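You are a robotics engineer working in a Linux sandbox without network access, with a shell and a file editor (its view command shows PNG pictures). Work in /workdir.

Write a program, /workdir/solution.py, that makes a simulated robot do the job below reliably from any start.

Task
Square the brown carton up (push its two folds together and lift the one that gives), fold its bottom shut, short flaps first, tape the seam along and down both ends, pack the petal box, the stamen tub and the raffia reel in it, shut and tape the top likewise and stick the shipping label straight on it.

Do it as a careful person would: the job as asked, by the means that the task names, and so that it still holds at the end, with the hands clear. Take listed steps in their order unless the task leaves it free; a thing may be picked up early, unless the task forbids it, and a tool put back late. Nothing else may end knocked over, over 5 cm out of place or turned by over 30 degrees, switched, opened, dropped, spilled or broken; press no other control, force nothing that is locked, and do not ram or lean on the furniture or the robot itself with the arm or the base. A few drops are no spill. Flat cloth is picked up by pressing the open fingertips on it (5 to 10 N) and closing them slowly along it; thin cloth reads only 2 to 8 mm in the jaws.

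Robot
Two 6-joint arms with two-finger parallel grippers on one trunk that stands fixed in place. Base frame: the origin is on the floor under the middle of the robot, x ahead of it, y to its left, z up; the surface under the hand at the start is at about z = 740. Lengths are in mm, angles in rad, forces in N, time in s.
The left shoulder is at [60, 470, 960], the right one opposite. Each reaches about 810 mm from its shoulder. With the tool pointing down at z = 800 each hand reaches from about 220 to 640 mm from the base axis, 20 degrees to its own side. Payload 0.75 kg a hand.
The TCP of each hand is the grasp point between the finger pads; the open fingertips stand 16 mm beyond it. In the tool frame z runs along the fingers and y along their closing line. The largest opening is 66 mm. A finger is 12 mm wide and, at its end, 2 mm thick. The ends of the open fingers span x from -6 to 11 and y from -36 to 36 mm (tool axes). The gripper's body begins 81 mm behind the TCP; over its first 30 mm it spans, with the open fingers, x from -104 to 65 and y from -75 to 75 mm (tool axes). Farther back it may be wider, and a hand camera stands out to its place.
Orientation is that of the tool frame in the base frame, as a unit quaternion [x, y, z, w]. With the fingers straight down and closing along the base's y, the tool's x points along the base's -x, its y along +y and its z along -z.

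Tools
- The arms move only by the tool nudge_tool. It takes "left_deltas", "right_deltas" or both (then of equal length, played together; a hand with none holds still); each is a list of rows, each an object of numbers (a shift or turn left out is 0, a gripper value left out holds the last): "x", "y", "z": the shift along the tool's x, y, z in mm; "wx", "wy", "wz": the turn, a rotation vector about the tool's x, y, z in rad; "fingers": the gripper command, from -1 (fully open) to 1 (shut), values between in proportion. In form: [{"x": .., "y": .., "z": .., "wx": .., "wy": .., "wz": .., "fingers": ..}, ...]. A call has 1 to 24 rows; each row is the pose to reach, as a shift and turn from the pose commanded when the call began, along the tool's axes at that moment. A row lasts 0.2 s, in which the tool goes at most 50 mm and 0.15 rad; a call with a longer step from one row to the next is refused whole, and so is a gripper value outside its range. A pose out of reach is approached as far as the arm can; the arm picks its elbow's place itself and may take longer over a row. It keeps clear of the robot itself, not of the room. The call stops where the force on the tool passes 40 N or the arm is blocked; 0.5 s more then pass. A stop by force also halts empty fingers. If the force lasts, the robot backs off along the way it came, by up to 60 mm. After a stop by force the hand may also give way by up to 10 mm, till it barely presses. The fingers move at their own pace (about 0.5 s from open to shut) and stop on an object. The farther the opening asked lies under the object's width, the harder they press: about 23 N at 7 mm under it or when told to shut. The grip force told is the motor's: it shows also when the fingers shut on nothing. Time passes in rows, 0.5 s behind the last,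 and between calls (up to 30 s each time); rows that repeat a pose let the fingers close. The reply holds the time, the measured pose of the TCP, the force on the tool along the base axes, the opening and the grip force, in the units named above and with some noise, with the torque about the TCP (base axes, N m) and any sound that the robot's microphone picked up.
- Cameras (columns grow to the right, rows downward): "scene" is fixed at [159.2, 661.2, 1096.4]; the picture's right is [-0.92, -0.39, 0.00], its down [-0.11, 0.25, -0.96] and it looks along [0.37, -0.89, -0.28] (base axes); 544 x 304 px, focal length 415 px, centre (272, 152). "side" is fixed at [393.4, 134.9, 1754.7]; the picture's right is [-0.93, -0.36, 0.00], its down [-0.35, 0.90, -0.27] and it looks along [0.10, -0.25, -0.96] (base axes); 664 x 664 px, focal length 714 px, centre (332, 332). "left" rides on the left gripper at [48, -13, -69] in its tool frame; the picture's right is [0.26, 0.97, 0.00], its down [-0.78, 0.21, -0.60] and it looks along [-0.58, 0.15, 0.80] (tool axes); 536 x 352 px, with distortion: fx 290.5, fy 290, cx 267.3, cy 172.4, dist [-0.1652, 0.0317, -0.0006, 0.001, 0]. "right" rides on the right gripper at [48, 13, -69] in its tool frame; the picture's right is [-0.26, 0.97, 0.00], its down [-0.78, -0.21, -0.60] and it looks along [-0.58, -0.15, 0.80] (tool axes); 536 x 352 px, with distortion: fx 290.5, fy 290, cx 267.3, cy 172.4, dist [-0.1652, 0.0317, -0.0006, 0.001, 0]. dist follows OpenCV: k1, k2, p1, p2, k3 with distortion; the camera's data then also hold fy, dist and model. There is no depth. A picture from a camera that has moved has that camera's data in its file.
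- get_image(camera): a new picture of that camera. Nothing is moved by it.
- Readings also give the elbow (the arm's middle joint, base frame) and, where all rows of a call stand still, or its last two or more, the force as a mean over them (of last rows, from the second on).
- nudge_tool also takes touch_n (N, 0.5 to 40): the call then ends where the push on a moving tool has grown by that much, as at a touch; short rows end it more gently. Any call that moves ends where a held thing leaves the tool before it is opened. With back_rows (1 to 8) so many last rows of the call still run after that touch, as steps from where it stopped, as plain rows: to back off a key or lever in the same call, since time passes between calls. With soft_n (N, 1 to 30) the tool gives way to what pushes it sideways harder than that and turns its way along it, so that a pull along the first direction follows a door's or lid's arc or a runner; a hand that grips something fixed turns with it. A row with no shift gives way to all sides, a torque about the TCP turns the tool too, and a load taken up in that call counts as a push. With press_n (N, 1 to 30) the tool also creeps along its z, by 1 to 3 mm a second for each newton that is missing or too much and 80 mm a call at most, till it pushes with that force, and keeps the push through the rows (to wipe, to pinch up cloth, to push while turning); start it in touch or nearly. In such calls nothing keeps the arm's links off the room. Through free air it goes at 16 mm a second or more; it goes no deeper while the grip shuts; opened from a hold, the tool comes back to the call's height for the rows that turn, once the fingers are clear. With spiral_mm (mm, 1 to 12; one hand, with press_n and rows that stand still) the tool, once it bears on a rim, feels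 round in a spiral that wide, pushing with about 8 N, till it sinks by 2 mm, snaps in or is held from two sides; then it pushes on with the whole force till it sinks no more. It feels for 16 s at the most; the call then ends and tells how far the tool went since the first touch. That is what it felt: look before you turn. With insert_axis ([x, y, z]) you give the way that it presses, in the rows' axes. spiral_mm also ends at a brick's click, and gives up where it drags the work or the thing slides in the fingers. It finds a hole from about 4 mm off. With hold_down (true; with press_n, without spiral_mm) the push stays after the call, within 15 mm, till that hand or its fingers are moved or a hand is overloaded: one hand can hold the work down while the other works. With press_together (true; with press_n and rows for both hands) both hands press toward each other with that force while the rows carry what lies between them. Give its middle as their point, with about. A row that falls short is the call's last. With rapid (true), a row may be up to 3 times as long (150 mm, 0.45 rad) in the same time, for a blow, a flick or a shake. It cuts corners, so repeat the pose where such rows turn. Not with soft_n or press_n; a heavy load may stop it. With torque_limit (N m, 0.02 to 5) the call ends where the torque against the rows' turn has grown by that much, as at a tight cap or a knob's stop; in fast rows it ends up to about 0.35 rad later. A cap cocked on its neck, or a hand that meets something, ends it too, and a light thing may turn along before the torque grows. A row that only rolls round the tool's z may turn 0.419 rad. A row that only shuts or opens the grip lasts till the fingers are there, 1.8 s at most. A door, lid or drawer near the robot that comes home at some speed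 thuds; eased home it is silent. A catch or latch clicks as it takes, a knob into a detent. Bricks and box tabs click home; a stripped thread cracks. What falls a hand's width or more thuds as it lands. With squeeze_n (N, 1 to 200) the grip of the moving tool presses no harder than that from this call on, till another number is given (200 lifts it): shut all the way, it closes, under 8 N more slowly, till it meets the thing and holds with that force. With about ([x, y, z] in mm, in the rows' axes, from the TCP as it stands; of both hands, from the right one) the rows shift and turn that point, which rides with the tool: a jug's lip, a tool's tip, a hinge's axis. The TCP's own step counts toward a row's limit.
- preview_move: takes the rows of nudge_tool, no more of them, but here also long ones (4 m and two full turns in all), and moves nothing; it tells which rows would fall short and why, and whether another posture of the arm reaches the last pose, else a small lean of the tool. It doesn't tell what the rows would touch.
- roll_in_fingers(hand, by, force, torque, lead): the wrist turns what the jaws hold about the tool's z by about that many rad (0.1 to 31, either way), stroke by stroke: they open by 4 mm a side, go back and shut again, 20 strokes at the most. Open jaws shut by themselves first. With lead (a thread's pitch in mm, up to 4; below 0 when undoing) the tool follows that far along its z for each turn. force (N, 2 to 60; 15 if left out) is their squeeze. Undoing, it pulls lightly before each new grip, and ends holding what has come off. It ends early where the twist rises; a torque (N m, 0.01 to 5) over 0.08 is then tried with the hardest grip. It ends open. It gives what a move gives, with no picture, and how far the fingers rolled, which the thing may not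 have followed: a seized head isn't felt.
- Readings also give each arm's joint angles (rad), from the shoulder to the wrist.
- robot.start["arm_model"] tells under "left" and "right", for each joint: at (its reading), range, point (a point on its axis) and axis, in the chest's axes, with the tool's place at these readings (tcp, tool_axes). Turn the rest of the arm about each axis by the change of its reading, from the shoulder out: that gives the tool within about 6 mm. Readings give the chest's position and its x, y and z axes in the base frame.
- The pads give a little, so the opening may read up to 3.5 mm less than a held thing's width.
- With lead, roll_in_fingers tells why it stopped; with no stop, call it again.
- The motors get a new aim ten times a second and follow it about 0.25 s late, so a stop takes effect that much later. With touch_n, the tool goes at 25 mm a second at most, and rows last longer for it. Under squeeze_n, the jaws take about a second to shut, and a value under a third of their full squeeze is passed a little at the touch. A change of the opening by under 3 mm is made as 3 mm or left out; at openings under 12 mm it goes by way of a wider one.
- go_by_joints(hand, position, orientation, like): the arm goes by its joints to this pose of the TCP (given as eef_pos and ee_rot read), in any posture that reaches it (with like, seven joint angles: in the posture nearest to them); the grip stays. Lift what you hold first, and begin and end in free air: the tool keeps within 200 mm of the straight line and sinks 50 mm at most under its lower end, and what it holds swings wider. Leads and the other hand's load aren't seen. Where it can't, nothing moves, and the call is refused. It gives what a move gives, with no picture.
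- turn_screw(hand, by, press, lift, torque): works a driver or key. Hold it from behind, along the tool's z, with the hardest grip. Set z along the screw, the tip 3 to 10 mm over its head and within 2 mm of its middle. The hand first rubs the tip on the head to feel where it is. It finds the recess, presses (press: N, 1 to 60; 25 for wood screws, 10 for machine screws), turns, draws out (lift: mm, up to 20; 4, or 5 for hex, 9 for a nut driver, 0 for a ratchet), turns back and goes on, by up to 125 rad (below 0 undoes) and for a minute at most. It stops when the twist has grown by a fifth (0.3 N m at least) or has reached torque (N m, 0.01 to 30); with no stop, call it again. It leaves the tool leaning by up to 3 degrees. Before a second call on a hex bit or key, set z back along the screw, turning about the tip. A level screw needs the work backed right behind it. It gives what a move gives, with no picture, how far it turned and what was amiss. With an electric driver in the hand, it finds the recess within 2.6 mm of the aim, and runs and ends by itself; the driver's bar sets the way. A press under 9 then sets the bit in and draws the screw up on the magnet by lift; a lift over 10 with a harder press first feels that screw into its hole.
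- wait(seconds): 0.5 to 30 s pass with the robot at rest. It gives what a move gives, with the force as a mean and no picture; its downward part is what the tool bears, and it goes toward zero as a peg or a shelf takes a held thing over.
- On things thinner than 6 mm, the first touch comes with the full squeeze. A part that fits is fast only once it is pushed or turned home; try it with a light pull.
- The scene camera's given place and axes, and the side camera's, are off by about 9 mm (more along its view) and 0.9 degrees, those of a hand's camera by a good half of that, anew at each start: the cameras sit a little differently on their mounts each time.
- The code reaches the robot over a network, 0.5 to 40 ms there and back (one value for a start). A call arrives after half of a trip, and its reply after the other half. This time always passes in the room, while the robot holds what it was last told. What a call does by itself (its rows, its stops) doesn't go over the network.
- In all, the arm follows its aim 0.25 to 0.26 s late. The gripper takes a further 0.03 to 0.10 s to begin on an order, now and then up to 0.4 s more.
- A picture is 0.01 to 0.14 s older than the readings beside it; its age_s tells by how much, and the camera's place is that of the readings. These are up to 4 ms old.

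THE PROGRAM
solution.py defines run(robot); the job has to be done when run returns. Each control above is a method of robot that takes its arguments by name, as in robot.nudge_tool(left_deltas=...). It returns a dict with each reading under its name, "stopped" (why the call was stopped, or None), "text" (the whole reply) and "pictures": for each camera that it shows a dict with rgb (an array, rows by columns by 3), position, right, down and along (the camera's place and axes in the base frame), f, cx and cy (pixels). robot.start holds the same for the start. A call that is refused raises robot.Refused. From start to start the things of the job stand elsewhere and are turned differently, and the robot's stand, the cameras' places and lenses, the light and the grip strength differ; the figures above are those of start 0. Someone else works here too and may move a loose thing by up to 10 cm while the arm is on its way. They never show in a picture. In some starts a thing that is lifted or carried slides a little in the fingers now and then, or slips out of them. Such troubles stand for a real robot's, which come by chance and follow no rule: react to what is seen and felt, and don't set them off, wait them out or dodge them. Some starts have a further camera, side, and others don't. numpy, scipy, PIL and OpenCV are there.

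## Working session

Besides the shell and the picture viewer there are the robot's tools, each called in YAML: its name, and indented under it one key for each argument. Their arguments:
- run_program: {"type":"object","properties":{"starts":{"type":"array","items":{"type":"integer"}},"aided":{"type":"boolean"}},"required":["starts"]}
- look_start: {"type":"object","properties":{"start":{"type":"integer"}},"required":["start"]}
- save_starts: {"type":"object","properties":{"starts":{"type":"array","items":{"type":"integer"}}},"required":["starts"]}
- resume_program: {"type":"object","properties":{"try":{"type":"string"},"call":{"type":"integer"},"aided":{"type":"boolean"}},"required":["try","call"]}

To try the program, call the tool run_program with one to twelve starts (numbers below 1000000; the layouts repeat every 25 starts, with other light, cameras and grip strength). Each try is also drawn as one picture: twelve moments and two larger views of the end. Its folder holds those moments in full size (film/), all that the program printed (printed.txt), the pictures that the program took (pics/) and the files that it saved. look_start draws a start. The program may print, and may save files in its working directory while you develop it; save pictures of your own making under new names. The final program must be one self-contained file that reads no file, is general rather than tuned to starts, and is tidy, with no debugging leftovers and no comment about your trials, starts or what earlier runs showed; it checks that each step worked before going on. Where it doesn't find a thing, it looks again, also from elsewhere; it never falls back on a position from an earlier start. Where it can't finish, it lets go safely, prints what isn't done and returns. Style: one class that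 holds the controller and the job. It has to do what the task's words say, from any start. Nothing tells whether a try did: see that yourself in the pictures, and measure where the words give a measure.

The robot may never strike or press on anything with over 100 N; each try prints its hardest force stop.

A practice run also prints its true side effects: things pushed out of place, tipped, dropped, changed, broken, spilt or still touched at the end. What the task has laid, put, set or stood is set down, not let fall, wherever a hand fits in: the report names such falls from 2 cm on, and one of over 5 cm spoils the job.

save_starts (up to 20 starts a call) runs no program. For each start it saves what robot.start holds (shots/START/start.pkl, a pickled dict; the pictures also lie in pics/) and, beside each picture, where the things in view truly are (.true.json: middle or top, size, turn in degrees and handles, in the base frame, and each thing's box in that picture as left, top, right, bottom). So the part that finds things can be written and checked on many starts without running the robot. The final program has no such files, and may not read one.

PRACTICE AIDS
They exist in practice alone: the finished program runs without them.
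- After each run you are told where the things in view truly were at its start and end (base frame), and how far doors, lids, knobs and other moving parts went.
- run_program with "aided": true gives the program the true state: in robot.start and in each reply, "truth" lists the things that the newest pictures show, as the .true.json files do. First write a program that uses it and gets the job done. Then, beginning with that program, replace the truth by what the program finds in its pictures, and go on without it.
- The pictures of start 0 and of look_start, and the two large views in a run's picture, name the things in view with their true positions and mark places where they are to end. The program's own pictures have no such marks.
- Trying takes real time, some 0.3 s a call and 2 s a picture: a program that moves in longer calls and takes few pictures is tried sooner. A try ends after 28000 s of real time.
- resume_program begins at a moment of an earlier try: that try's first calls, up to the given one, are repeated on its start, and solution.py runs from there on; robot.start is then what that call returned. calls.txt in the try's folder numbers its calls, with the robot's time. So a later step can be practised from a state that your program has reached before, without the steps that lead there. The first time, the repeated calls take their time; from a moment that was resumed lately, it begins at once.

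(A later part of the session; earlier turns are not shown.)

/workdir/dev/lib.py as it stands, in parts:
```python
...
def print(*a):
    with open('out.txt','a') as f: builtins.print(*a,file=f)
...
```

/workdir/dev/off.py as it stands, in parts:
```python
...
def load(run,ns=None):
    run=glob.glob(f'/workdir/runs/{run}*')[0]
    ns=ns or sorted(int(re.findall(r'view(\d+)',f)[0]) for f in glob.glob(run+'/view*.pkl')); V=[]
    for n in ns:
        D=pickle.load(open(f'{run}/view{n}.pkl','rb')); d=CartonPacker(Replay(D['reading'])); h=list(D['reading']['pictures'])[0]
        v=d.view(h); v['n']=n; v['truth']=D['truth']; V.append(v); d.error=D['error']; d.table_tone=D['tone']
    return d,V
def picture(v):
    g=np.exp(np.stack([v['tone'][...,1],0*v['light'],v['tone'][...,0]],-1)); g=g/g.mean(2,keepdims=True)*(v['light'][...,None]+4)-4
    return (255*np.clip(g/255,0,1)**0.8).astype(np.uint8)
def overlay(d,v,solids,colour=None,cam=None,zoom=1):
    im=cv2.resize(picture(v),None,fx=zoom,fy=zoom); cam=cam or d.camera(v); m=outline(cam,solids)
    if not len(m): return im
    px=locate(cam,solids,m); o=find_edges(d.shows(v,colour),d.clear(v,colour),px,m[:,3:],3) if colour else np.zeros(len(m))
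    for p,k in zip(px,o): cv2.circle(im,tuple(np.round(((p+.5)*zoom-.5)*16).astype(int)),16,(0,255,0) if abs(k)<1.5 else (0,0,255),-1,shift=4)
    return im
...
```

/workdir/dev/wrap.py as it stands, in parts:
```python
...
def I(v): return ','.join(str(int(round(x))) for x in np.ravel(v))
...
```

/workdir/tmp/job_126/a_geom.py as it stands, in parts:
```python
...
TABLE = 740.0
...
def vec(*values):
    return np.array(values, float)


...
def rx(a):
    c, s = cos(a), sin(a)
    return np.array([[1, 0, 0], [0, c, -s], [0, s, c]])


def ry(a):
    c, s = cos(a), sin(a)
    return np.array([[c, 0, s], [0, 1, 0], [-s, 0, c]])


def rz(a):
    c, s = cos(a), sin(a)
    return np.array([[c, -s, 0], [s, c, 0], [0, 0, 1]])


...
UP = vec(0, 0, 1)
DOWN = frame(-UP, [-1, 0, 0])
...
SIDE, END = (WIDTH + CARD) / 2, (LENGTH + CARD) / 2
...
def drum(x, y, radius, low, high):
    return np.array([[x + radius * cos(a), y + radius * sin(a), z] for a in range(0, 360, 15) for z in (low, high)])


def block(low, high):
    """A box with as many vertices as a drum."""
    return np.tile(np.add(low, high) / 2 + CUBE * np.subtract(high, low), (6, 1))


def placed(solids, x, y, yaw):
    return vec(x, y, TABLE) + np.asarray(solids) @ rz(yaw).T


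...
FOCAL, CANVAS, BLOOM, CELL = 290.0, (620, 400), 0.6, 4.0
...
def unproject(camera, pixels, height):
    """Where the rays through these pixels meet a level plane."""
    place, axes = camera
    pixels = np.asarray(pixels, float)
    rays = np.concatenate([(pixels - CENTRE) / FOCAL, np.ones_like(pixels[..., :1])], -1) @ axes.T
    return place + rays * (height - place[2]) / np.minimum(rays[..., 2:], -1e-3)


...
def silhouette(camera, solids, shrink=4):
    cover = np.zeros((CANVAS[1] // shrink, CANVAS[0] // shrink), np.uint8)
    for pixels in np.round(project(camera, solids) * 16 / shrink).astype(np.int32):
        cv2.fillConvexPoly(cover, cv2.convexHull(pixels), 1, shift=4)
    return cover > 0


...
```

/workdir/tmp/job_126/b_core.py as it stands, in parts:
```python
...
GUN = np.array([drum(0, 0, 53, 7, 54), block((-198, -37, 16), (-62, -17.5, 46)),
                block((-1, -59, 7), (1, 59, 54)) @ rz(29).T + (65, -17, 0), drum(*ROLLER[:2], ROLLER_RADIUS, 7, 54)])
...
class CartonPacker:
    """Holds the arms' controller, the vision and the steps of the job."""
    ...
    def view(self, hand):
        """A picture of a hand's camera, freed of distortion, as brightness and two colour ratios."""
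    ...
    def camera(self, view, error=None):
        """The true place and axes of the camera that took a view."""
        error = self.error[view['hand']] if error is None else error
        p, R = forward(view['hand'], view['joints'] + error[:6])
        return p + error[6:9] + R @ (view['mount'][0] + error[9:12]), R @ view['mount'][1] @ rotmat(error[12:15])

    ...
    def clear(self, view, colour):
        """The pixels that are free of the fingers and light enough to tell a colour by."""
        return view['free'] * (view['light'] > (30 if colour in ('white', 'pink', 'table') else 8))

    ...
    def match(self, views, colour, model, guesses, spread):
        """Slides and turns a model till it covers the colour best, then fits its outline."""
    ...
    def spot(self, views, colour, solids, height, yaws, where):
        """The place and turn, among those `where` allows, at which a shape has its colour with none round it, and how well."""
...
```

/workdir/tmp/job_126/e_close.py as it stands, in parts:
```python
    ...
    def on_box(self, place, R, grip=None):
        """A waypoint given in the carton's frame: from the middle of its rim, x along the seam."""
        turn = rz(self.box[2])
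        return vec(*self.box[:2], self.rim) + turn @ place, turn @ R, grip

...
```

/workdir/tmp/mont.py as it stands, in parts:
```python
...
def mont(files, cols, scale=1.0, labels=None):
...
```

View /workdir/tmp/a.png

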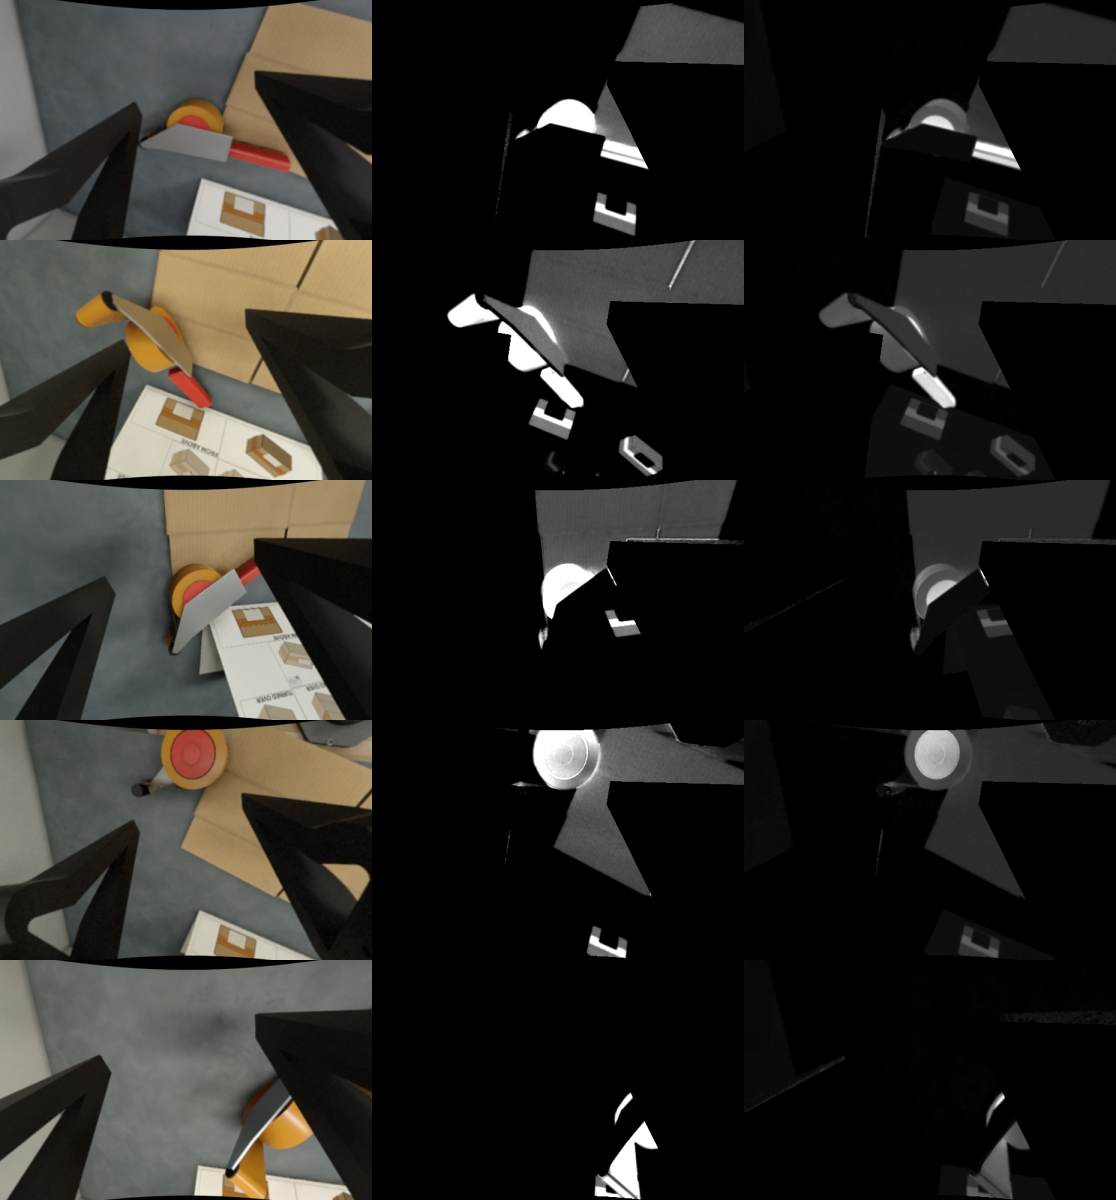

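```bash
cd /workdir && cat > tmp/t62.py <<'E'
exec(open('/workdir/dev/off.py').read())
import time
def resting(solids,roll,pitch):
    turn=ry(pitch)@rx(roll)
    return solids@turn.T-(GUN@turn.T)[...,2].min()*UP
half=GUN[0].copy(); half[:,1]=np.maximum(half[:,1],5+0*half[:,0])
F={0:resting(GUN,0,0),180:resting(np.array([half,GUN[1]]),180,0),-90:resting(GUN,-90,-21),90:resting(GUN,90,-7)}
log=lambda *a:None
ims=[]
for run,first,k in (('129_start10',79,2),('129_start10',93,2),('129_start2',74,2),('129_start2',89,2),('129_start4',78,2),('129_start5',79,2),('129_start5',93,2),('129_start7',81,2),('129_start8',77,2),('129_start8',91,2),('129_start8',105,2),('128_start0',107,2),('128_start0',113,2),('126_start214',530,2),('126_start214',548,2)):
    ns=[k for k in sorted(int(re.findall(r'view(\d+)',f)[0]) for f in glob.glob(f'/workdir/runs/{run}/view*.pkl')) if k>=first][:k]
    d,V=load(run,ns); S=pickle.load(open(f'/workdir/runs/{run}/state{ns[0]}.pkl','rb')); d.edge=S['edge']
    t=V[0]['truth']['red tape gun']; d.things={'label':vec(600,200,0),'tape gun':vec(*t['centre'][:2],0)}
    o=f"{run} {ns} {I(t['centre'])} {t['yaw']:.0f} {t['tilt']}"; res=[]; t0=time.time()
    for roll,solids in F.items():
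        at,score=d.spot(V,'vivid',solids,45,range(-180,180,10),lambda x,y:np.hypot(x-t['centre'][0],y-t['centre'][1])<300)
        x,h,m=d.match(V,'vivid',lambda at:placed(solids,*at),[at],(10,10,8))
        o+=f" | {roll}: {score:.2f} {I(x)} {h}/{m}={h/max(h+m,1):.2f}"; res.append((h/max(h+m,1),x,solids))
    print(o,round(time.time()-t0),flush=True)
    _,x,solids=max(res,key=lambda r:r[0]); ims+=[overlay(d,v,placed(solids,*x),'vivid') for v in V]
cv2.imwrite('tmp/a.png',mont(ims,6,0.42))
E
python3 tmp/t62.py
```

```text
129_start10 [79, 82] 584,-389,772 -87 178 | 0: 0.33 575,-428,-114 35/142=0.20 | 180: 0.54 575,-427,-89 49/65=0.43 | -90: 0.38 522,-399,-109 34/120=0.22 | 90: 0.35 572,-325,-89 19/53=0.26 1
129_start10 [94, 97] 584,-389,772 -87 178 | 0: 0.26 555,-276,79 18/130=0.12 | 180: 0.46 574,-433,-89 45/85=0.35 | -90: 0.27 526,-311,-121 8/110=0.07 | 90: 0.27 599,-214,-78 9/50=0.15 1
129_start2 [74, 77] 552,-431,796 -137 92 | 0: 0.31 550,-489,-133 33/168=0.16 | 180: 0.37 558,-606,-92 13/92=0.12 | -90: 0.39 502,-454,-134 76/98=0.44 | 90: 0.39 583,-458,-135 51/103=0.33 1
129_start2 [89, 92] 552,-431,796 -137 92 | 0: 0.36 534,-473,-140 35/180=0.16 | 180: 0.38 627,-395,-127 27/111=0.20 | -90: 0.44 501,-445,-137 90/134=0.40 | 90: 0.43 543,-486,-138 67/133=0.34 1
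129_start4 [78, 81] 613,-542,769 -145 0 | 0: 0.48 576,-578,-146 86/59=0.59 | 180: 0.34 682,-485,-145 22/84=0.21 | -90: 0.42 553,-523,-146 26/103=0.20 | 90: 0.41 575,-572,-152 58/75=0.44 1
129_start5 [79, 82] 497,-437,779 -28 178 | 0: 0.25 495,-515,-77 13/197=0.06 | 180: 0.32 523,-469,-30 27/119=0.18 | -90: 0.28 433,-489,-55 16/190=0.08 | 90: 0.25 501,-533,-209 15/163=0.08 1
129_start5 [94, 97] 497,-437,779 -28 178 | 0: 0.22 652,-629,-46 4/43=0.09 | 180: 0.29 521,-471,-32 22/142=0.13 | -90: 0.26 510,-478,-210 10/123=0.08 | 90: 0.25 525,-542,-166 13/163=0.07 1
129_start7 [81, 84] 330,-490,775 -10 5 | 0: 0.21 637,-723,160 0/7=0.00 | 180: 0.19 561,-611,-15 4/94=0.04 | -90: 0.24 638,-645,158 0/15=0.00 | 90: 0.20 624,-708,152 0/13=0.00 1
129_start8 [77, 80] 524,-398,779 -122 2 | 0: 0.55 516,-443,-120 74/146=0.34 | 180: 0.40 571,-451,-112 20/129=0.13 | -90: 0.37 494,-416,-142 25/167=0.13 | 90: 0.30 575,-451,-135 19/157=0.11 1
129_start8 [91, 94] 544,-410,774 -62 177 | 0: 0.32 487,-457,102 16/163=0.09 | 180: 0.46 547,-452,-67 41/73=0.36 | -90: 0.32 456,-449,-68 16/183=0.08 | 90: 0.29 484,-396,-39 18/147=0.11 1
129_start8 [106, 109] 544,-410,774 -62 177 | 0: 0.23 547,-455,134 33/126=0.21 | 180: 0.52 547,-455,-66 42/91=0.32 | -90: 0.32 544,-451,126 19/133=0.12 | 90: 0.27 560,-566,131 15/86=0.15 1
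128_start0 [107, 110] 341,-468,770 -23 1 | 0: 0.26 375,-475,114 27/152=0.15 | 180: 0.21 373,-472,-108 8/79=0.09 | -90: 0.25 596,-622,160 0/38=0.00 | 90: 0.21 595,-690,154 0/35=0.00 1
128_start0 [113, 116] 341,-468,770 -23 1 | 0: 0.32 378,-473,111 48/91=0.35 | 180: 0.30 384,-547,145 9/60=0.13 | -90: 0.28 392,-450,130 22/94=0.19 | 90: 0.26 340,-487,118 18/82=0.18 1
126_start214 [535, 538] 551,-257,1110 25 102 | 0: 0.39 747,-360,-16 18/61=0.23 | 180: 0.44 655,-328,17 20/37=0.35 | -90: 0.37 675,-402,-13 20/56=0.26 | 90: 0.37 655,-319,-14 16/52=0.24 1
126_start214 [550, 553] 551,-257,1110 25 102 | 0: 0.32 451,-110,79 14/46=0.23 | 180: 0.31 400,-254,186 7/47=0.13 | -90: 0.39 416,-209,-112 15/62=0.19 | 90: 0.40 451,-123,73 14/52=0.21 1
```

View /workdir/tmp/a.png

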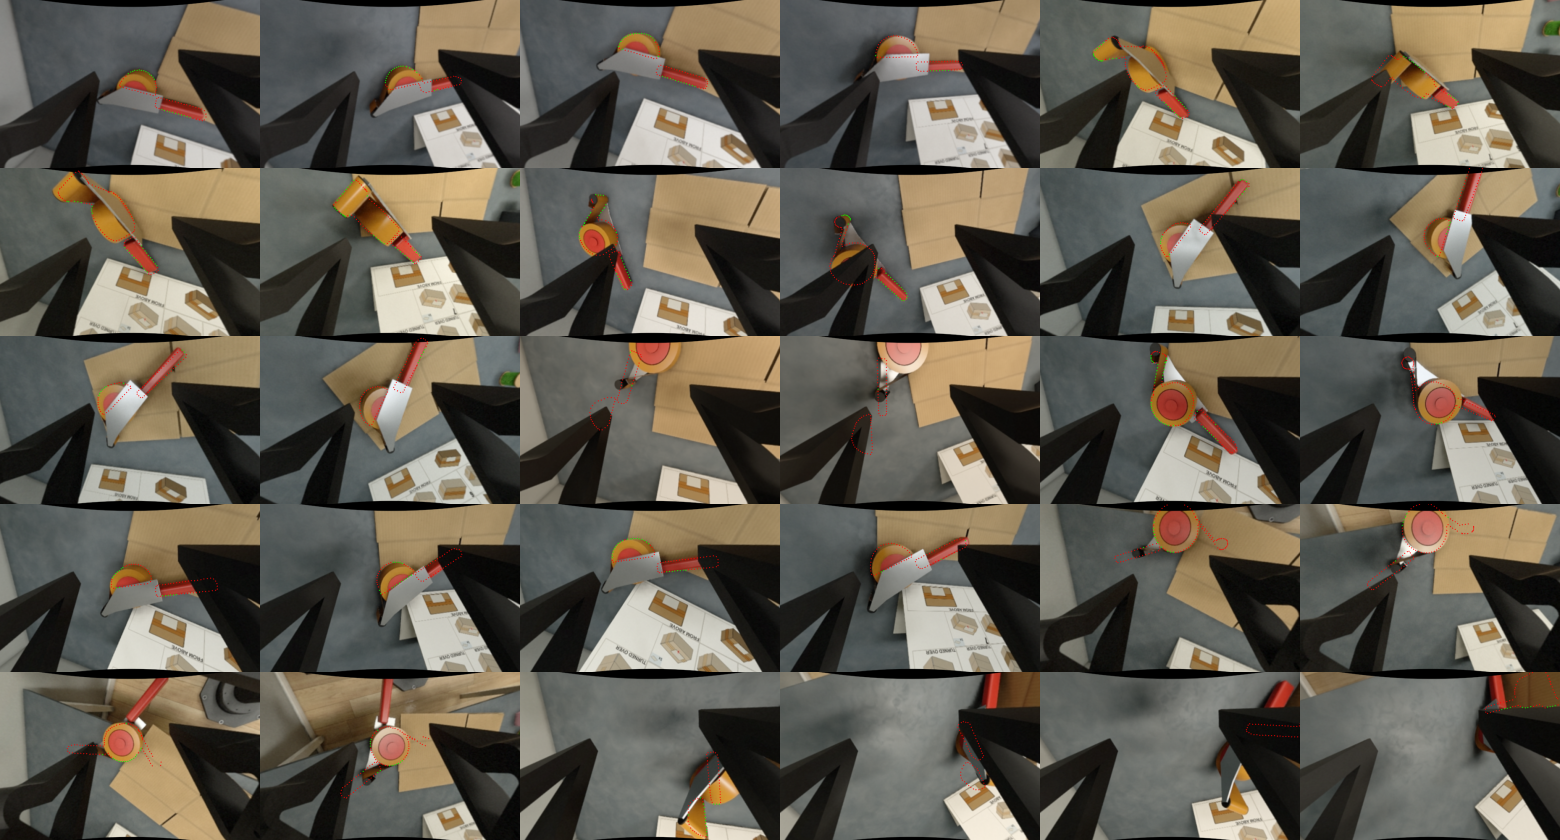

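```bash
cd /workdir && cat > tmp/t62.py <<'E'
exec(open('/workdir/dev/off.py').read())
import time
def resting(solids,roll,pitch):
    turn=ry(pitch)@rx(roll)
    return solids@turn.T-(GUN@turn.T)[...,2].min()*UP
half=GUN[0].copy(); half[:,1]=np.maximum(half[:,1],8)
F={0:resting(GUN,0,0),180:resting(np.array([half,block((-198, -37, 16), (-88, -17.5, 46))]),180,0),-90:resting(GUN,-90,-21),90:resting(GUN,90,-7)}
log=lambda *a:None
old=CartonPacker.shows
def shows(s,v,c):
    red,blue=np.moveaxis(v['tone']-s.table_tone[v['hand']],-1,0)
    if c=='red': return np.clip((red+blue/4-0.25)/0.45,0,1).astype(np.float32)
    return old(s,v,c)
CartonPacker.shows=shows
ims=[]
for run,first,k in (('129_start10',79,2),('129_start10',93,4),('129_start2',74,2),('129_start2',89,4),('129_start4',78,2),('129_start5',79,2),('129_start5',93,4),('129_start8',77,2),('129_start8',91,2),('129_start8',105,4),('128_start0',113,4),('126_start214',530,8)):
    ns=[k for k in sorted(int(re.findall(r'view(\d+)',f)[0]) for f in glob.glob(f'/workdir/runs/{run}/view*.pkl')) if k>=first][:k]
    d,V=load(run,ns); d.edge=0
    t=V[0]['truth']['red tape gun']
    (x,y,yaw),score=d.spot(V,'red',block((-58,-13,0),(58,13,0))[None],38,range(-90,90,10),lambda x,y:y<-100)
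    o=f"{run} {len(ns)} {I(t['centre'])} {t['yaw']:.0f} {t['tilt']} H {I([x,y,yaw])} {score:.2f}"; res=[]; t0=time.time()
    for roll,solids in F.items():
        mid=solids[1].mean(0)
        gs=[(*(vec(x,y)-(rz(a)@mid)[:2]),a) for a in (yaw,yaw+180)]
        at,h,m=d.match(V,'vivid',lambda at:placed(solids,*at),gs,(8,8,5))
        c=sum((((2*d.shows(v,'vivid')-1)*d.clear(v,'vivid'))[::4,::4])[silhouette(d.camera(v),placed(solids,*at))].sum() for v in V)
        o+=f" | {roll}: {I(at)} {h/max(h+m,1):.2f} c{c:.0f}"; res.append((c,at,solids))
    print(o,flush=True)
    _,at,solids=max(res,key=lambda r:r[0]); v=V[-1]; ims+=[overlay(d,v,placed(solids,*at),'vivid'),cv2.cvtColor((255*d.shows(v,'red')).astype(np.uint8),cv2.COLOR_GRAY2BGR)]
cv2.imwrite('tmp/a.png',mont(ims,6,0.4))
E
python3 tmp/t62.py
```

```text
129_start10 2 584,-389,772 -87 178 H 598,-296,-90 0.51 | 0: 572,-149,91 0.53 c96 | 180: 575,-427,-90 0.52 c447 | -90: 629,-149,91 0.31 c65 | 90: 562,-157,95 0.47 c84
129_start10 4 584,-389,772 -87 178 H 598,-292,-90 0.79 | 0: 564,-145,93 0.48 c181 | 180: 574,-431,-89 0.39 c400 | -90: 607,-143,97 0.41 c193 | 90: 565,-134,92 0.51 c184
129_start2 2 552,-431,796 -137 92 H 614,-380,60 0.68 | 0: 576,-526,241 0.23 c-1 | 180: 533,-498,242 0.30 c342 | -90: 502,-455,226 0.44 c657 | 90: 586,-516,239 0.24 c10
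129_start2 4 552,-431,796 -137 92 H 614,-380,50 0.71 | 0: 525,-460,213 0.12 c1230 | 180: 499,-473,229 0.19 c537 | -90: 501,-445,223 0.32 c2299 | 90: 543,-487,222 0.31 c1506
129_start4 2 613,-542,769 -145 0 H 674,-472,30 0.73 | 0: 576,-578,214 0.59 c344 | 180: 813,-420,33 0.43 c-136 | -90: 553,-522,214 0.22 c64 | 90: 585,-573,210 0.42 c229
129_start5 2 497,-437,779 -28 178 H 414,-376,-30 0.72 | 0: 273,-327,148 0.18 c168 | 180: 520,-471,-31 0.22 c369 | -90: 299,-283,151 0.19 c169 | 90: 283,-338,150 0.18 c154
129_start5 4 497,-437,779 -28 178 H 414,-376,-30 0.81 | 0: 274,-330,153 0.29 c281 | 180: 521,-470,-32 0.17 c416 | -90: 289,-295,159 0.29 c369 | 90: 274,-340,156 0.25 c327
129_start8 2 524,-398,779 -122 2 H 550,-324,50 0.59 | 0: 516,-444,239 0.33 c830 | 180: 659,-227,53 0.30 c-39 | -90: 476,-424,247 0.16 c418 | 90: 533,-449,246 0.14 c452
129_start8 2 544,-410,774 -62 177 H 538,-460,-60 0.37 | 0: 444,-346,117 0.11 c-54 | 180: 489,-325,120 0.20 c313 | -90: 538,-289,91 0.09 c237 | 90: 450,-355,115 0.15 c232
129_start8 4 544,-410,774 -62 177 H 510,-312,-60 0.73 | 0: 427,-204,117 0.20 c-723 | 180: 546,-452,-66 0.33 c589 | -90: 470,-166,117 0.15 c-427 | 90: 429,-218,117 0.15 c-403
128_start0 4 341,-468,770 -23 1 H 254,-452,-20 0.70 | 0: 377,-471,-22 0.41 c295 | 180: 119,-374,161 0.48 c189 | -90: 142,-374,157 0.27 c160 | 90: 116,-442,163 0.32 c160
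126_start214 8 551,-257,1110 25 102 H 402,-268,-10 0.54 | 0: 546,-275,-15 0.16 c360 | 180: 263,-212,172 0.22 c499 | -90: 340,-140,157 0.12 c728 | 90: 284,-269,167 0.18 c209
```

View /workdir/tmp/a.png

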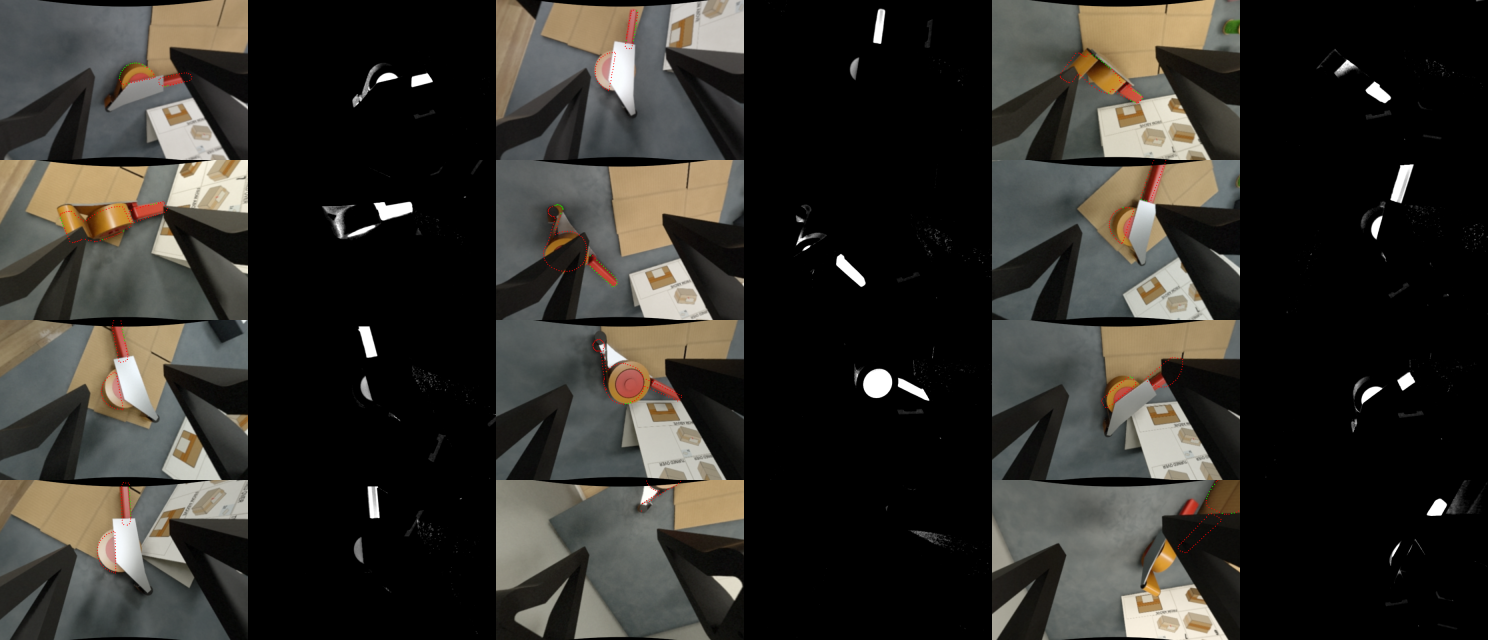

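```bash
cd /workdir && python3 - <<'E'
s=open('tmp/t62.py').read()
s=s.replace("    if c=='red': return np.clip((red+blue/4-0.25)/0.45,0,1).astype(np.float32)","    if c=='red': return np.clip((red+blue)/0.6,0,1).astype(np.float32)\n    if c=='gun': return np.clip(np.minimum(np.abs(red+blue)/0.5,red/0.3),0,1).astype(np.float32)")
s=s.replace("'vivid'","'gun'").replace("cv2.cvtColor((255*d.shows(v,'red')).astype(np.uint8),cv2.COLOR_GRAY2BGR)","(255*np.dstack([0*v['light'],d.shows(v,'gun'),d.shows(v,'red')])*d.clear(v,'gun')[...,None]).astype(np.uint8)")
open('tmp/t62.py','w').write(s)
E
python3 tmp/t62.py
```

```text
129_start10 2 584,-389,772 -87 178 H 598,-296,80 0.53 | 0: 588,-149,86 0.69 c113 | 180: 577,-425,270 0.58 c411 | -90: 663,-131,83 0.45 c63 | 90: 589,-153,86 0.46 c92
129_start10 4 584,-389,772 -87 178 H 598,-292,-90 0.80 | 0: 565,-148,93 0.64 c289 | 180: 572,-430,-91 0.41 c510 | -90: 625,-147,93 0.44 c224 | 90: 565,-136,92 0.47 c270
129_start2 2 552,-431,796 -137 92 H 614,-380,60 0.66 | 0: 579,-525,242 0.23 c10 | 180: 533,-497,242 0.31 c274 | -90: 502,-443,223 0.42 c587 | 90: 588,-514,240 0.28 c27
129_start2 4 552,-431,796 -137 92 H 614,-380,50 0.70 | 0: 530,-457,215 0.17 c720 | 180: 497,-466,228 0.18 c214 | -90: 501,-445,223 0.35 c1841 | 90: 542,-488,222 0.28 c1071
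129_start4 2 613,-542,769 -145 0 H 674,-472,30 0.71 | 0: 577,-578,215 0.52 c301 | 180: 815,-418,33 0.42 c-80 | -90: 554,-523,214 0.22 c85 | 90: 586,-570,211 0.38 c162
129_start5 2 497,-437,779 -28 178 H 414,-376,-30 0.74 | 0: 274,-336,155 0.63 c251 | 180: 523,-469,-30 0.37 c414 | -90: 302,-278,154 0.36 c177 | 90: 278,-334,154 0.42 c208
129_start5 4 497,-437,779 -28 178 H 414,-376,-30 0.77 | 0: 284,-333,152 0.55 c522 | 180: 525,-466,-30 0.41 c667 | -90: 303,-301,158 0.34 c482 | 90: 285,-347,156 0.27 c470
129_start8 2 524,-398,779 -122 2 H 554,-320,50 0.59 | 0: 516,-443,238 0.26 c784 | 180: 661,-232,52 0.24 c5 | -90: 664,-235,52 0.25 c-47 | 90: 531,-448,246 0.14 c498
129_start8 2 544,-410,774 -62 177 H 542,-468,-60 0.35 | 0: 471,-355,110 0.09 c-96 | 180: 494,-325,118 0.20 c263 | -90: 577,-607,-61 0.15 c-116 | 90: 452,-354,114 0.15 c137
129_start8 4 544,-410,774 -62 177 H 510,-312,-60 0.74 | 0: 433,-210,117 0.30 c-860 | 180: 547,-452,-66 0.46 c751 | -90: 471,-152,117 0.24 c-486 | 90: 437,-215,116 0.25 c-411
128_start0 4 341,-468,770 -23 1 H 254,-452,-20 0.68 | 0: 378,-471,-21 0.36 c518 | 180: 134,-378,159 0.55 c218 | -90: 138,-377,159 0.38 c227 | 90: 119,-433,159 0.39 c242
126_start214 8 551,-257,1110 25 102 H 402,-268,-10 0.60 | 0: 543,-267,-13 0.24 c343 | 180: 262,-210,171 0.35 c511 | -90: 245,-207,169 0.28 c179 | 90: 264,-276,176 0.29 c244
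```

View /workdir/tmp/a.png

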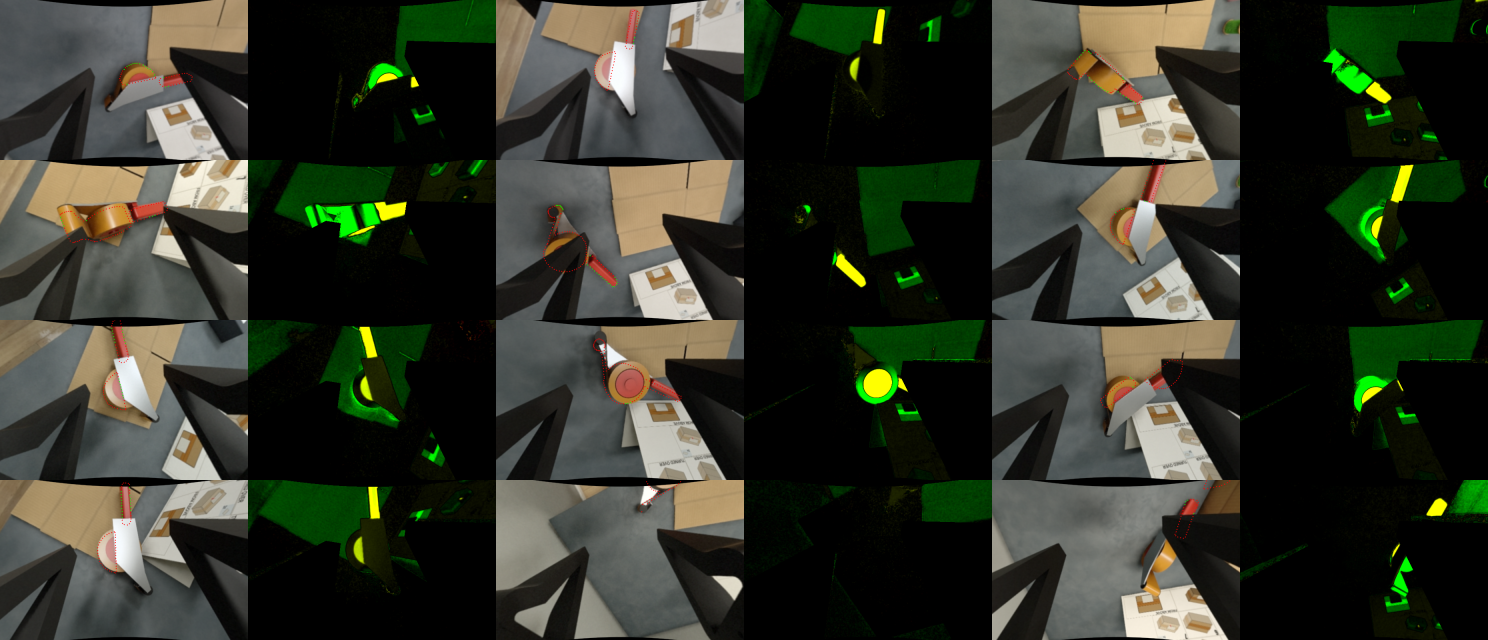

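```bash
cd /workdir && ls runs/126_start214/*.png | tr '\n' ' '; cat > tmp/t63.py <<'E'
exec(open('/workdir/dev/off.py').read())
run='126_start214'
ns=[k for k in sorted(int(re.findall(r'view(\d+)',f)[0]) for f in glob.glob(f'/workdir/runs/{run}/view*.pkl')) if k>=530][:5]
d,V=load(run,ns)
ims=[picture(v) for v in V]+[cv2.imread(f'/workdir/runs/{run}/p673.png')]
for v in V: print(v['n'],I(d.camera(v)[0]))
cv2.imwrite('tmp/a.png',mont(ims,3,0.8))
E
python3 tmp/t63.py; grep -n "gun" runs/126_start214/out.txt | tail -3 | cut -c1-300
```

```text
runs/126_start214/film.png runs/126_start214/p102.png runs/126_start214/p111.png runs/126_start214/p156.png runs/126_start214/p158.png runs/126_start214/p160.png runs/126_start214/p162.png runs/126_start214/p164.png runs/126_start214/p166.png runs/126_start214/p168.png runs/126_start214/p178.png runs/126_start214/p188.png runs/126_start214/p198.png runs/126_start214/p199.png runs/126_start214/p206.png runs/126_start214/p212.png runs/126_start214/p214.png runs/126_start214/p216.png runs/126_start214/p218.png runs/126_start214/p220.png runs/126_start214/p222.png runs/126_start214/p224.png runs/126_start214/p233.png runs/126_start214/p234.png runs/126_start214/p250.png runs/126_start214/p256.png runs/126_start214/p258.png runs/126_start214/p260.png runs/126_start214/p262.png runs/126_start214/p264.png runs/126_start214/p266.png runs/126_start214/p268.png runs/126_start214/p288.png runs/126_start214/p290.png runs/126_start214/p292.png runs/126_start214/p294.png runs/126_start214/p305.png runs/126_start214/p311.png runs/126_start214/p313.png runs/126_start214/p315.png runs/126_start214/p317.png runs/126_start214/p322.png runs/126_start214/p324.png runs/126_start214/p333.png runs/126_start214/p335.png runs/126_start214/p337.png runs/126_start214/p339.png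 runs/126_start214/p341.png runs/126_start214/p343.png runs/126_start214/p346.png runs/126_start214/p347.png runs/126_start214/p372.png runs/126_start214/p390.png runs/126_start214/p398.png runs/126_start214/p400.png runs/126_start214/p402.png runs/126_start214/p422.png runs/126_start214/p443.png runs/126_start214/p461.png runs/126_start214/p494.png runs/126_start214/p516.png runs/126_start214/p521.png runs/126_start214/p523.png runs/126_start214/p525.png runs/126_start214/p528.png runs/126_start214/p55.png runs/126_start214/p577.png runs/126_start214/p624.png runs/126_start214/p671.png runs/126_start214/p673.png runs/126_start214/p79.png runs/126_start214/p90.png 535 357,-440,1069
538 338,-574,1071
541 350,-481,1151
544 359,-596,1149
547 461,-538,1151
178:  spot tape gun [ 442. -388. -180.] 0.16
179:  spot tape gun [ 718. -356.  -10.] 0.39
180:MISHAP the tape gun is not to be found ['take_gun', 'find']
```

View /workdir/tmp/a.png

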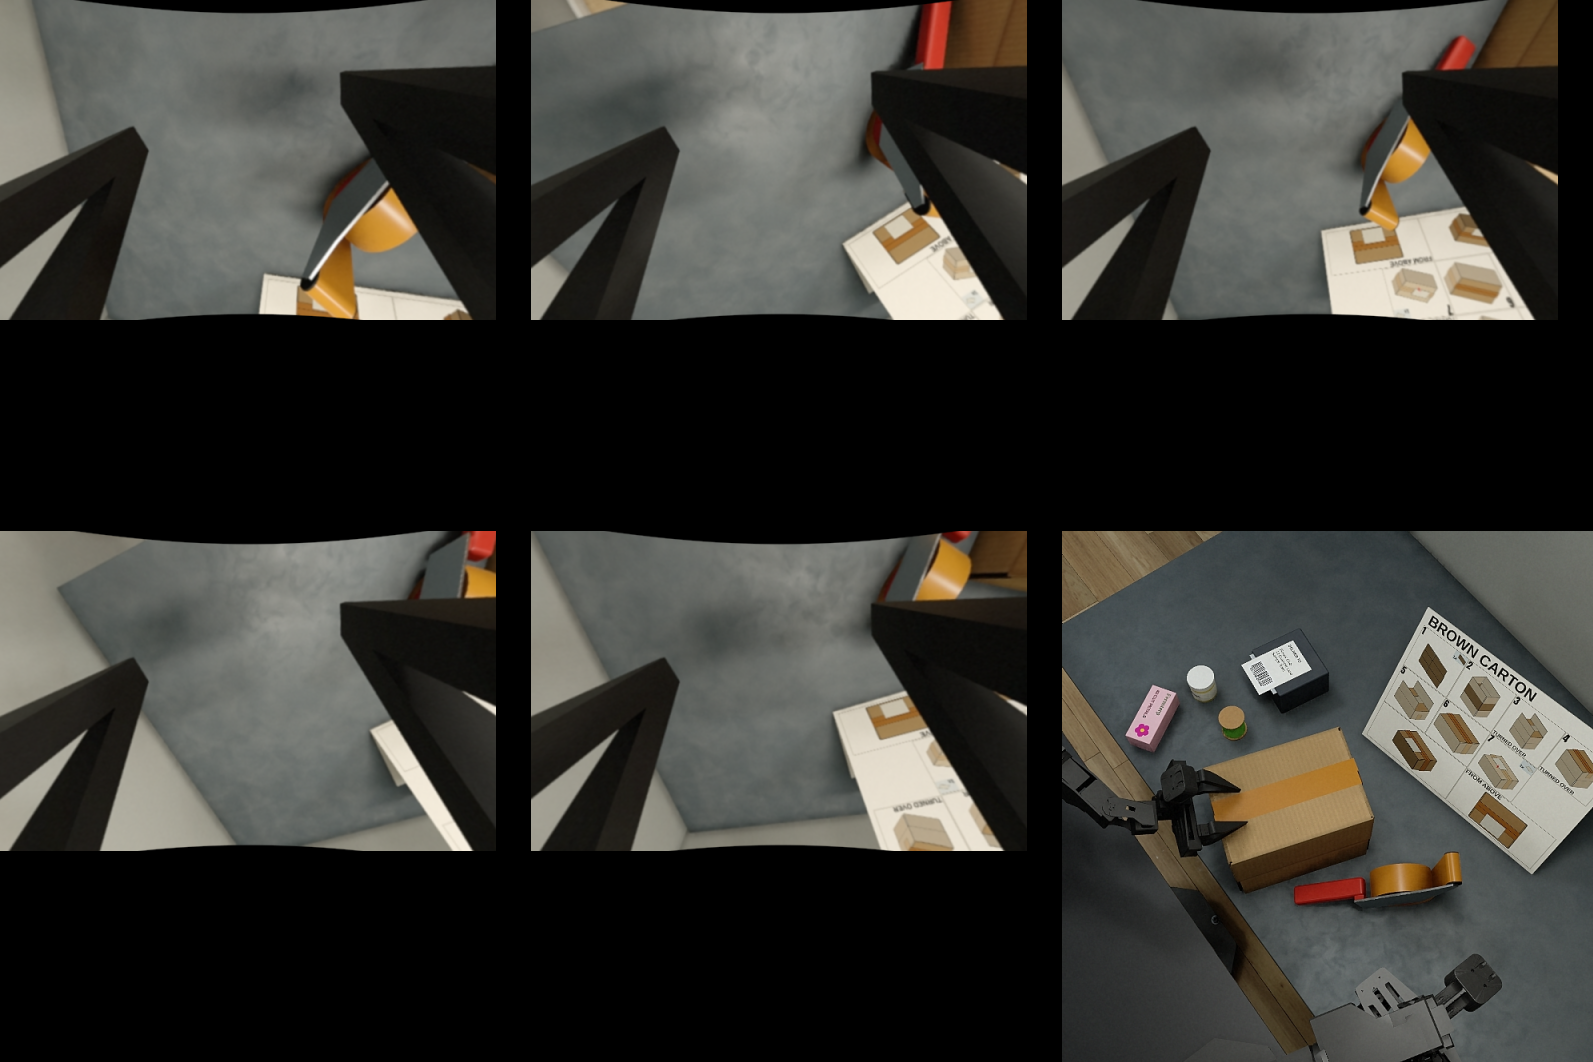

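```bash
cd /workdir && diff -rq dev/job tmp/job_126; cat tmp/e1.py; cat dev/job/h_pack.py dev/job/j_job.py
```

```text
exec(open('/workdir/tmp/ed.py').read())
A,B,C,Q,D,E,F,G,H,L,J=[f'/workdir/dev/job/{n}.py' for n in 'a_geom b_core c_goods c_square d_stand e_close f_tape g_flip h_pack i_label j_job'.split()]
def sub(f,a,b):
    s=open(f).read(); assert s.count(a)==1,(f,a,s.count(a)); open(f,'w').write(s.replace(a,b))
def between(f,a,b,new):
    s=open(f).read(); assert s.count(a)==1,(f,a,s.count(a)); i=s.index(a); j=s.index(b,i) if b else len(s); open(f,'w').write(s[:i]+new+s[j:])

    # ------------------------------------------------------------ packing

    def slot_way(self, name, tilt):
        """The right hand's way down to a thing's place in the carton, with the gripper's body midway between the flaps."""
        along, across, azimuth, _ = SLOTS[name]
        p, R, _ = self.on_box(vec(along, across, TABLE + 2 * CARD + self.forms[name].grip - self.rim), tool(azimuth, tilt))
        return [(p + rise * UP, R) for rise in (CLEAR_HEIGHT - p[2], 190, 25, 0)]

    def stow(self, name):
        """The right hand sets a thing into the carton."""
        grip = self.pick('right', name, SLOTS[name][3])
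        if grip is None:
            return
        high, before, _ = self.grip_way('right', name, self.things[name], *grip)
        self.move(right=[(before[0] + 25 * UP, before[1]), high], step=25)
        way = self.slot_way(name, grip[1])
        if self.holds('right'):
            self.travel('right', *way[0])
            self.settle(1.5, right=way[1])
        if not self.holds('right'):
            raise RuntimeError(f'the {name} slipped out of the fingers')
        self.move(right=way[2], step=15)
        self.probe()
        self.loose.remove(name)
        self.set_down('right', *way[3])
        self.probe()
        self.move(right=way[2::-1], step=20)
        self.anchor('right')

    def plan_packing(self, names):
        """The next of some goods, and the left hand's plan to bring it if the right one can't get at any; else None."""
        def worth(name, at):
            return self.best_grip('right', name, at, SLOTS[name][3])[0]

        direct = max((worth(name, self.things[name]), name) for name in names)
        if direct[0] > 0.55:
            return direct[1], None
        near = self.box[:2] + (0, 190)
        good, name, *plan = max((plan[0], name, *plan[1:]) for name in names
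                                for plan in [self.plan_shift(name, near, lambda at: worth(name, at) if at[1] < 170 else 0)])
        if max(good, direct[0]) <= 0:
            return None
        return (name, plan) if good > direct[0] + 0.15 or direct[0] <= 0 else (direct[1], None)

    def make_room(self):
        """Draws the carton away from goods that stand too close to it."""
        place = vec(self.box[0], max(self.box[1] - 75, self.things['tape gun'][1] + 200))
        if self.box[1] - place[1] < 25:
            raise RuntimeError('the goods are out of reach')
        self.park('left')
        self.carry_box(place, 4)
        self.back_off('right', 70, jaws(30), 100)

    def pack_next(self):
        """Packs one of the goods, or prepares for that; one that has toppled could roll in the carton, so it goes last."""
        self.find_goods()
        steady = [name for name in self.loose if self.forms[name] is THINGS[name]]
        name, plan = (steady and self.plan_packing(steady)) or self.plan_packing(self.loose) or (None, None)
        if plan:
            self.shift(name, *plan)
        elif name:
            self.park('left')
            self.find_box('right')
            self.stow(name)
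        else:
            self.make_room()

    def pack(self):
        for _ in range(14):
            self.persist(self.pack_next)
            if not self.loose:
                return
        raise RuntimeError('the goods could not be packed')

    # ------------------------------------------------------------ the job

    def steps(self):
        """The job's steps, each with its parts."""
        def again(step, look=None):
            return functools.partial(self.persist, step, look)

        return [('find the things', [again(self.calibrate), again(self.survey), again(self.clear_goods, self.find_goods)]),
                ('square the carton up', [again(self.square, self.find_tube)]),
                ('fold its bottom shut', [again(self.stand_up, self.find_fallen_tube), again(self.stiffen), again(self.fold_shut)]),
                ('tape its bottom', [self.tape]),
                ('pack the goods', [self.turn_over, self.pack]),
                ('fold its top shut', [again(self.fold_shut)]),
                ('tape its top', [self.tape]),
                ('stick the label on', [again(self.label)])]

    def do_job(self):
        steps = self.steps()
        try:
            while steps:
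                for part in steps[0][1]:
                    part()
                steps.pop(0)
        except RuntimeError as why:
            self.let_go(*HANDS)
            print(f'Stopped because {why}. Not done: {", ".join(name for name, _ in steps)}.')
```

```bash
cd /workdir && cat > tmp/t63.py <<'E'
exec(open('/workdir/dev/off.py').read())
run='126_start214'
ns=[k for k in sorted(int(re.findall(r'view(\d+)',f)[0]) for f in glob.glob(f'/workdir/runs/{run}/view*.pkl')) if k>=530][:8]
d,V=load(run,ns)
for v in V:
    red,blue=np.moveaxis(v['tone']-d.table_tone[v['hand']],-1,0)
    P=unproject(d.camera(v),np.mgrid[:CANVAS[0],:CANVAS[1]].T,TABLE+38)
    m=(red+blue>0.3)&(d.clear(v,'red')>0)
    n,lab,st,c=cv2.connectedComponentsWithStats(m.astype(np.uint8))
    print(v['n'],[(int(st[k,4]),I(P[lab==k].mean(0)[:2]),round(float(red[lab==k].mean()),2),round(float(blue[lab==k].mean()),2),int(v['light'][lab==k].mean())) for k in range(1,n) if st[k,4]>80])
S=pickle.load(open(f'/workdir/runs/{run}/state{ns[0]}.pkl','rb')); print(S['box'],S['gun_home'],S['edge'],S['work'])
E
python3 tmp/t63.py
```

```text
535 [(147, '500,-382', 1.12, -0.28, 22)]
538 [(3106, '397,-276', 1.45, -0.29, 63)]
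541 [(1541, '367,-264', 1.27, -0.24, 61), (169, '492,-378', 0.98, -0.26, 20)]
544 [(1256, '445,-284', 1.32, -0.33, 73), (82, '476,-370', 1.02, -0.29, 17)]
547 [(384, '451,-290', 1.5, -0.25, 44), (224, '495,-378', 0.98, -0.27, 20)]
550 [(3112, '368,-268', 1.39, -0.26, 57)]
553 [(2450, '403,-276', 1.41, -0.3, 60)]
556 [(1451, '365,-264', 1.26, -0.24, 65), (154, '492,-377', 0.99, -0.26, 22)]
[ 416.9 -138.2  -19.    88.9   90.1   90.    89.9   90. ] [ 467.2 -506.2    1.4] 254.0 [ 410. -135.]
```

```bash
cd /workdir && cat > tmp/t63.py <<'E'
exec(open('/workdir/dev/off.py').read())
def q(v,d,m):
    red,blue=np.moveaxis(v['tone']-d.table_tone[v['hand']],-1,0); m=m&(d.clear(v,'red')>0)
    return '' if m.sum()<100 else f"r{np.percentile(red[m],[15,50,85]).round(2)} b{np.percentile(blue[m],[15,50,85]).round(2)} L{np.percentile(v['light'][m],[15,50,85]).round()}"
np.set_printoptions(precision=2)
for run in sorted(glob.glob('/workdir/runs/126_start*'))[:12]:
    run=os.path.basename(run); t=open(f'/workdir/runs/{run}/out.txt').read()
    m6=re.search(r'== 6 \w+ \[(\d+)\]',t)
    if not m6: continue
    ns=[k for k in sorted(int(re.findall(r'view(\d+)',f)[0]) for f in glob.glob(f'/workdir/runs/{run}/view*.pkl')) if k>int(m6[1])][:4]
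    d,V=load(run,ns); S=pickle.load(open(f'/workdir/runs/{run}/state{ns[-1]}.pkl','rb')); d.box,d.rim=S['box'],S['rim']
    wall=np.array([d.on_box(vec(x,-SIDE,z),DOWN)[0] for x in(-90,90) for z in (-15,-150)])[None]
    g=S['things']['tape gun']
    ring=lambda v:silhouette(d.camera(v),placed(drum(0,0,50,53,54)[None],*g),1)&~silhouette(d.camera(v),placed(drum(0,0,41,53,54)[None],*g),1)
    print(run,'wall',q(V[1],d,silhouette(d.camera(V[1]),wall,1)),'| amber',q(V[2],d,ring(V[2])),q(V[3],d,ring(V[3])))
E
python3 tmp/t63.py
```

```text
126_start204 wall r[0.44 0.46 0.49] b[-0.75 -0.7  -0.65] L[38. 42. 44.] | amber r[0.5  0.52 0.55] b[-1.39 -1.31 -1.2 ] L[80. 91. 96.] r[0.43 0.47 0.49] b[-1.28 -1.08 -0.76] L[100. 106. 119.]
126_start205 wall r[0.37 0.39 0.4 ] b[-0.72 -0.7  -0.69] L[37. 40. 42.] | amber r[0.49 0.5  0.53] b[-1.35 -1.25 -1.1 ] L[66. 81. 89.] r[0.42 0.45 0.47] b[-1.2  -1.01 -0.71] L[103. 108. 119.]
126_start209 wall r[0.45 0.47 0.5 ] b[-0.85 -0.78 -0.71] L[33. 35. 37.] | amber r[0.5  0.53 0.58] b[-1.62 -1.51 -1.36] L[62. 74. 82.] r[0.43 0.46 0.48] b[-1.37 -1.21 -0.93] L[ 89.  93. 101.]
126_start213 wall r[0.42 0.44 0.46] b[-0.72 -0.69 -0.66] L[43. 47. 50.] | amber r[0.53 0.55 0.56] b[-1.39 -1.3  -1.22] L[73. 80. 85.] r[0.45 0.5  0.53] b[-1.27 -1.07 -0.74] L[ 85.  90. 100.]
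126_start214 wall r[0.37 0.39 0.4 ] b[-0.71 -0.69 -0.67] L[51. 54. 56.] | amber r[0.45 0.46 0.48] b[-1.27 -1.14 -0.96] L[ 91. 105. 116.] r[0.36 0.43 0.45] b[-1.13 -0.89 -0.51] L[126. 133. 154.]
126_start215 wall r[0.43 0.45 0.47] b[-0.73 -0.69 -0.65] L[36. 39. 42.] | amber r[0.48 0.5  0.54] b[-1.35 -1.24 -1.1 ] L[64. 81. 88.] r[0.39 0.44 0.46] b[-1.16 -0.95 -0.59] L[116. 121. 138.]
126_start216 wall r[0.37 0.38 0.39] b[-0.72 -0.7  -0.68] L[44. 48. 50.] | amber r[0.54 0.56 0.6 ] b[-1.58 -1.47 -1.36] L[60. 70. 79.] r[0.48 0.5  0.51] b[-1.38 -1.26 -1.12] L[89. 92. 95.]
126_start218 wall r[0.39 0.41 0.43] b[-0.75 -0.7  -0.66] L[41. 44. 46.] | amber r[0.51 0.53 0.57] b[-1.51 -1.4  -1.31] L[60. 74. 85.] r[0.43 0.47 0.49] b[-1.31 -1.13 -0.8 ] L[ 93.  98. 109.]
126_start221 wall r[0.36 0.38 0.4 ] b[-0.75 -0.72 -0.69] L[42. 46. 49.] | amber r[0.5  0.52 0.54] b[-1.42 -1.32 -1.19] L[72. 80. 87.] r[0.42 0.46 0.49] b[-1.27 -1.05 -0.68] L[ 84.  90. 103.]
126_start222 wall r[0.47 0.49 0.51] b[-0.75 -0.73 -0.7 ] L[38. 41. 43.] | amber r[0.47 0.48 0.5 ] b[-1.33 -1.25 -1.15] L[ 90. 101. 106.] r[0.38 0.45 0.47] b[-1.19 -1.01 -0.57] L[110. 113. 135.]
126_start224 wall r[0.44 0.45 0.46] b[-0.71 -0.69 -0.67] L[38. 40. 41.] | amber r[0.48 0.5  0.52] b[-1.31 -1.21 -1.1 ] L[ 83.  97. 105.] r[0.4  0.45 0.47] b[-1.15 -0.91 -0.56] L[103. 110. 125.]
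```

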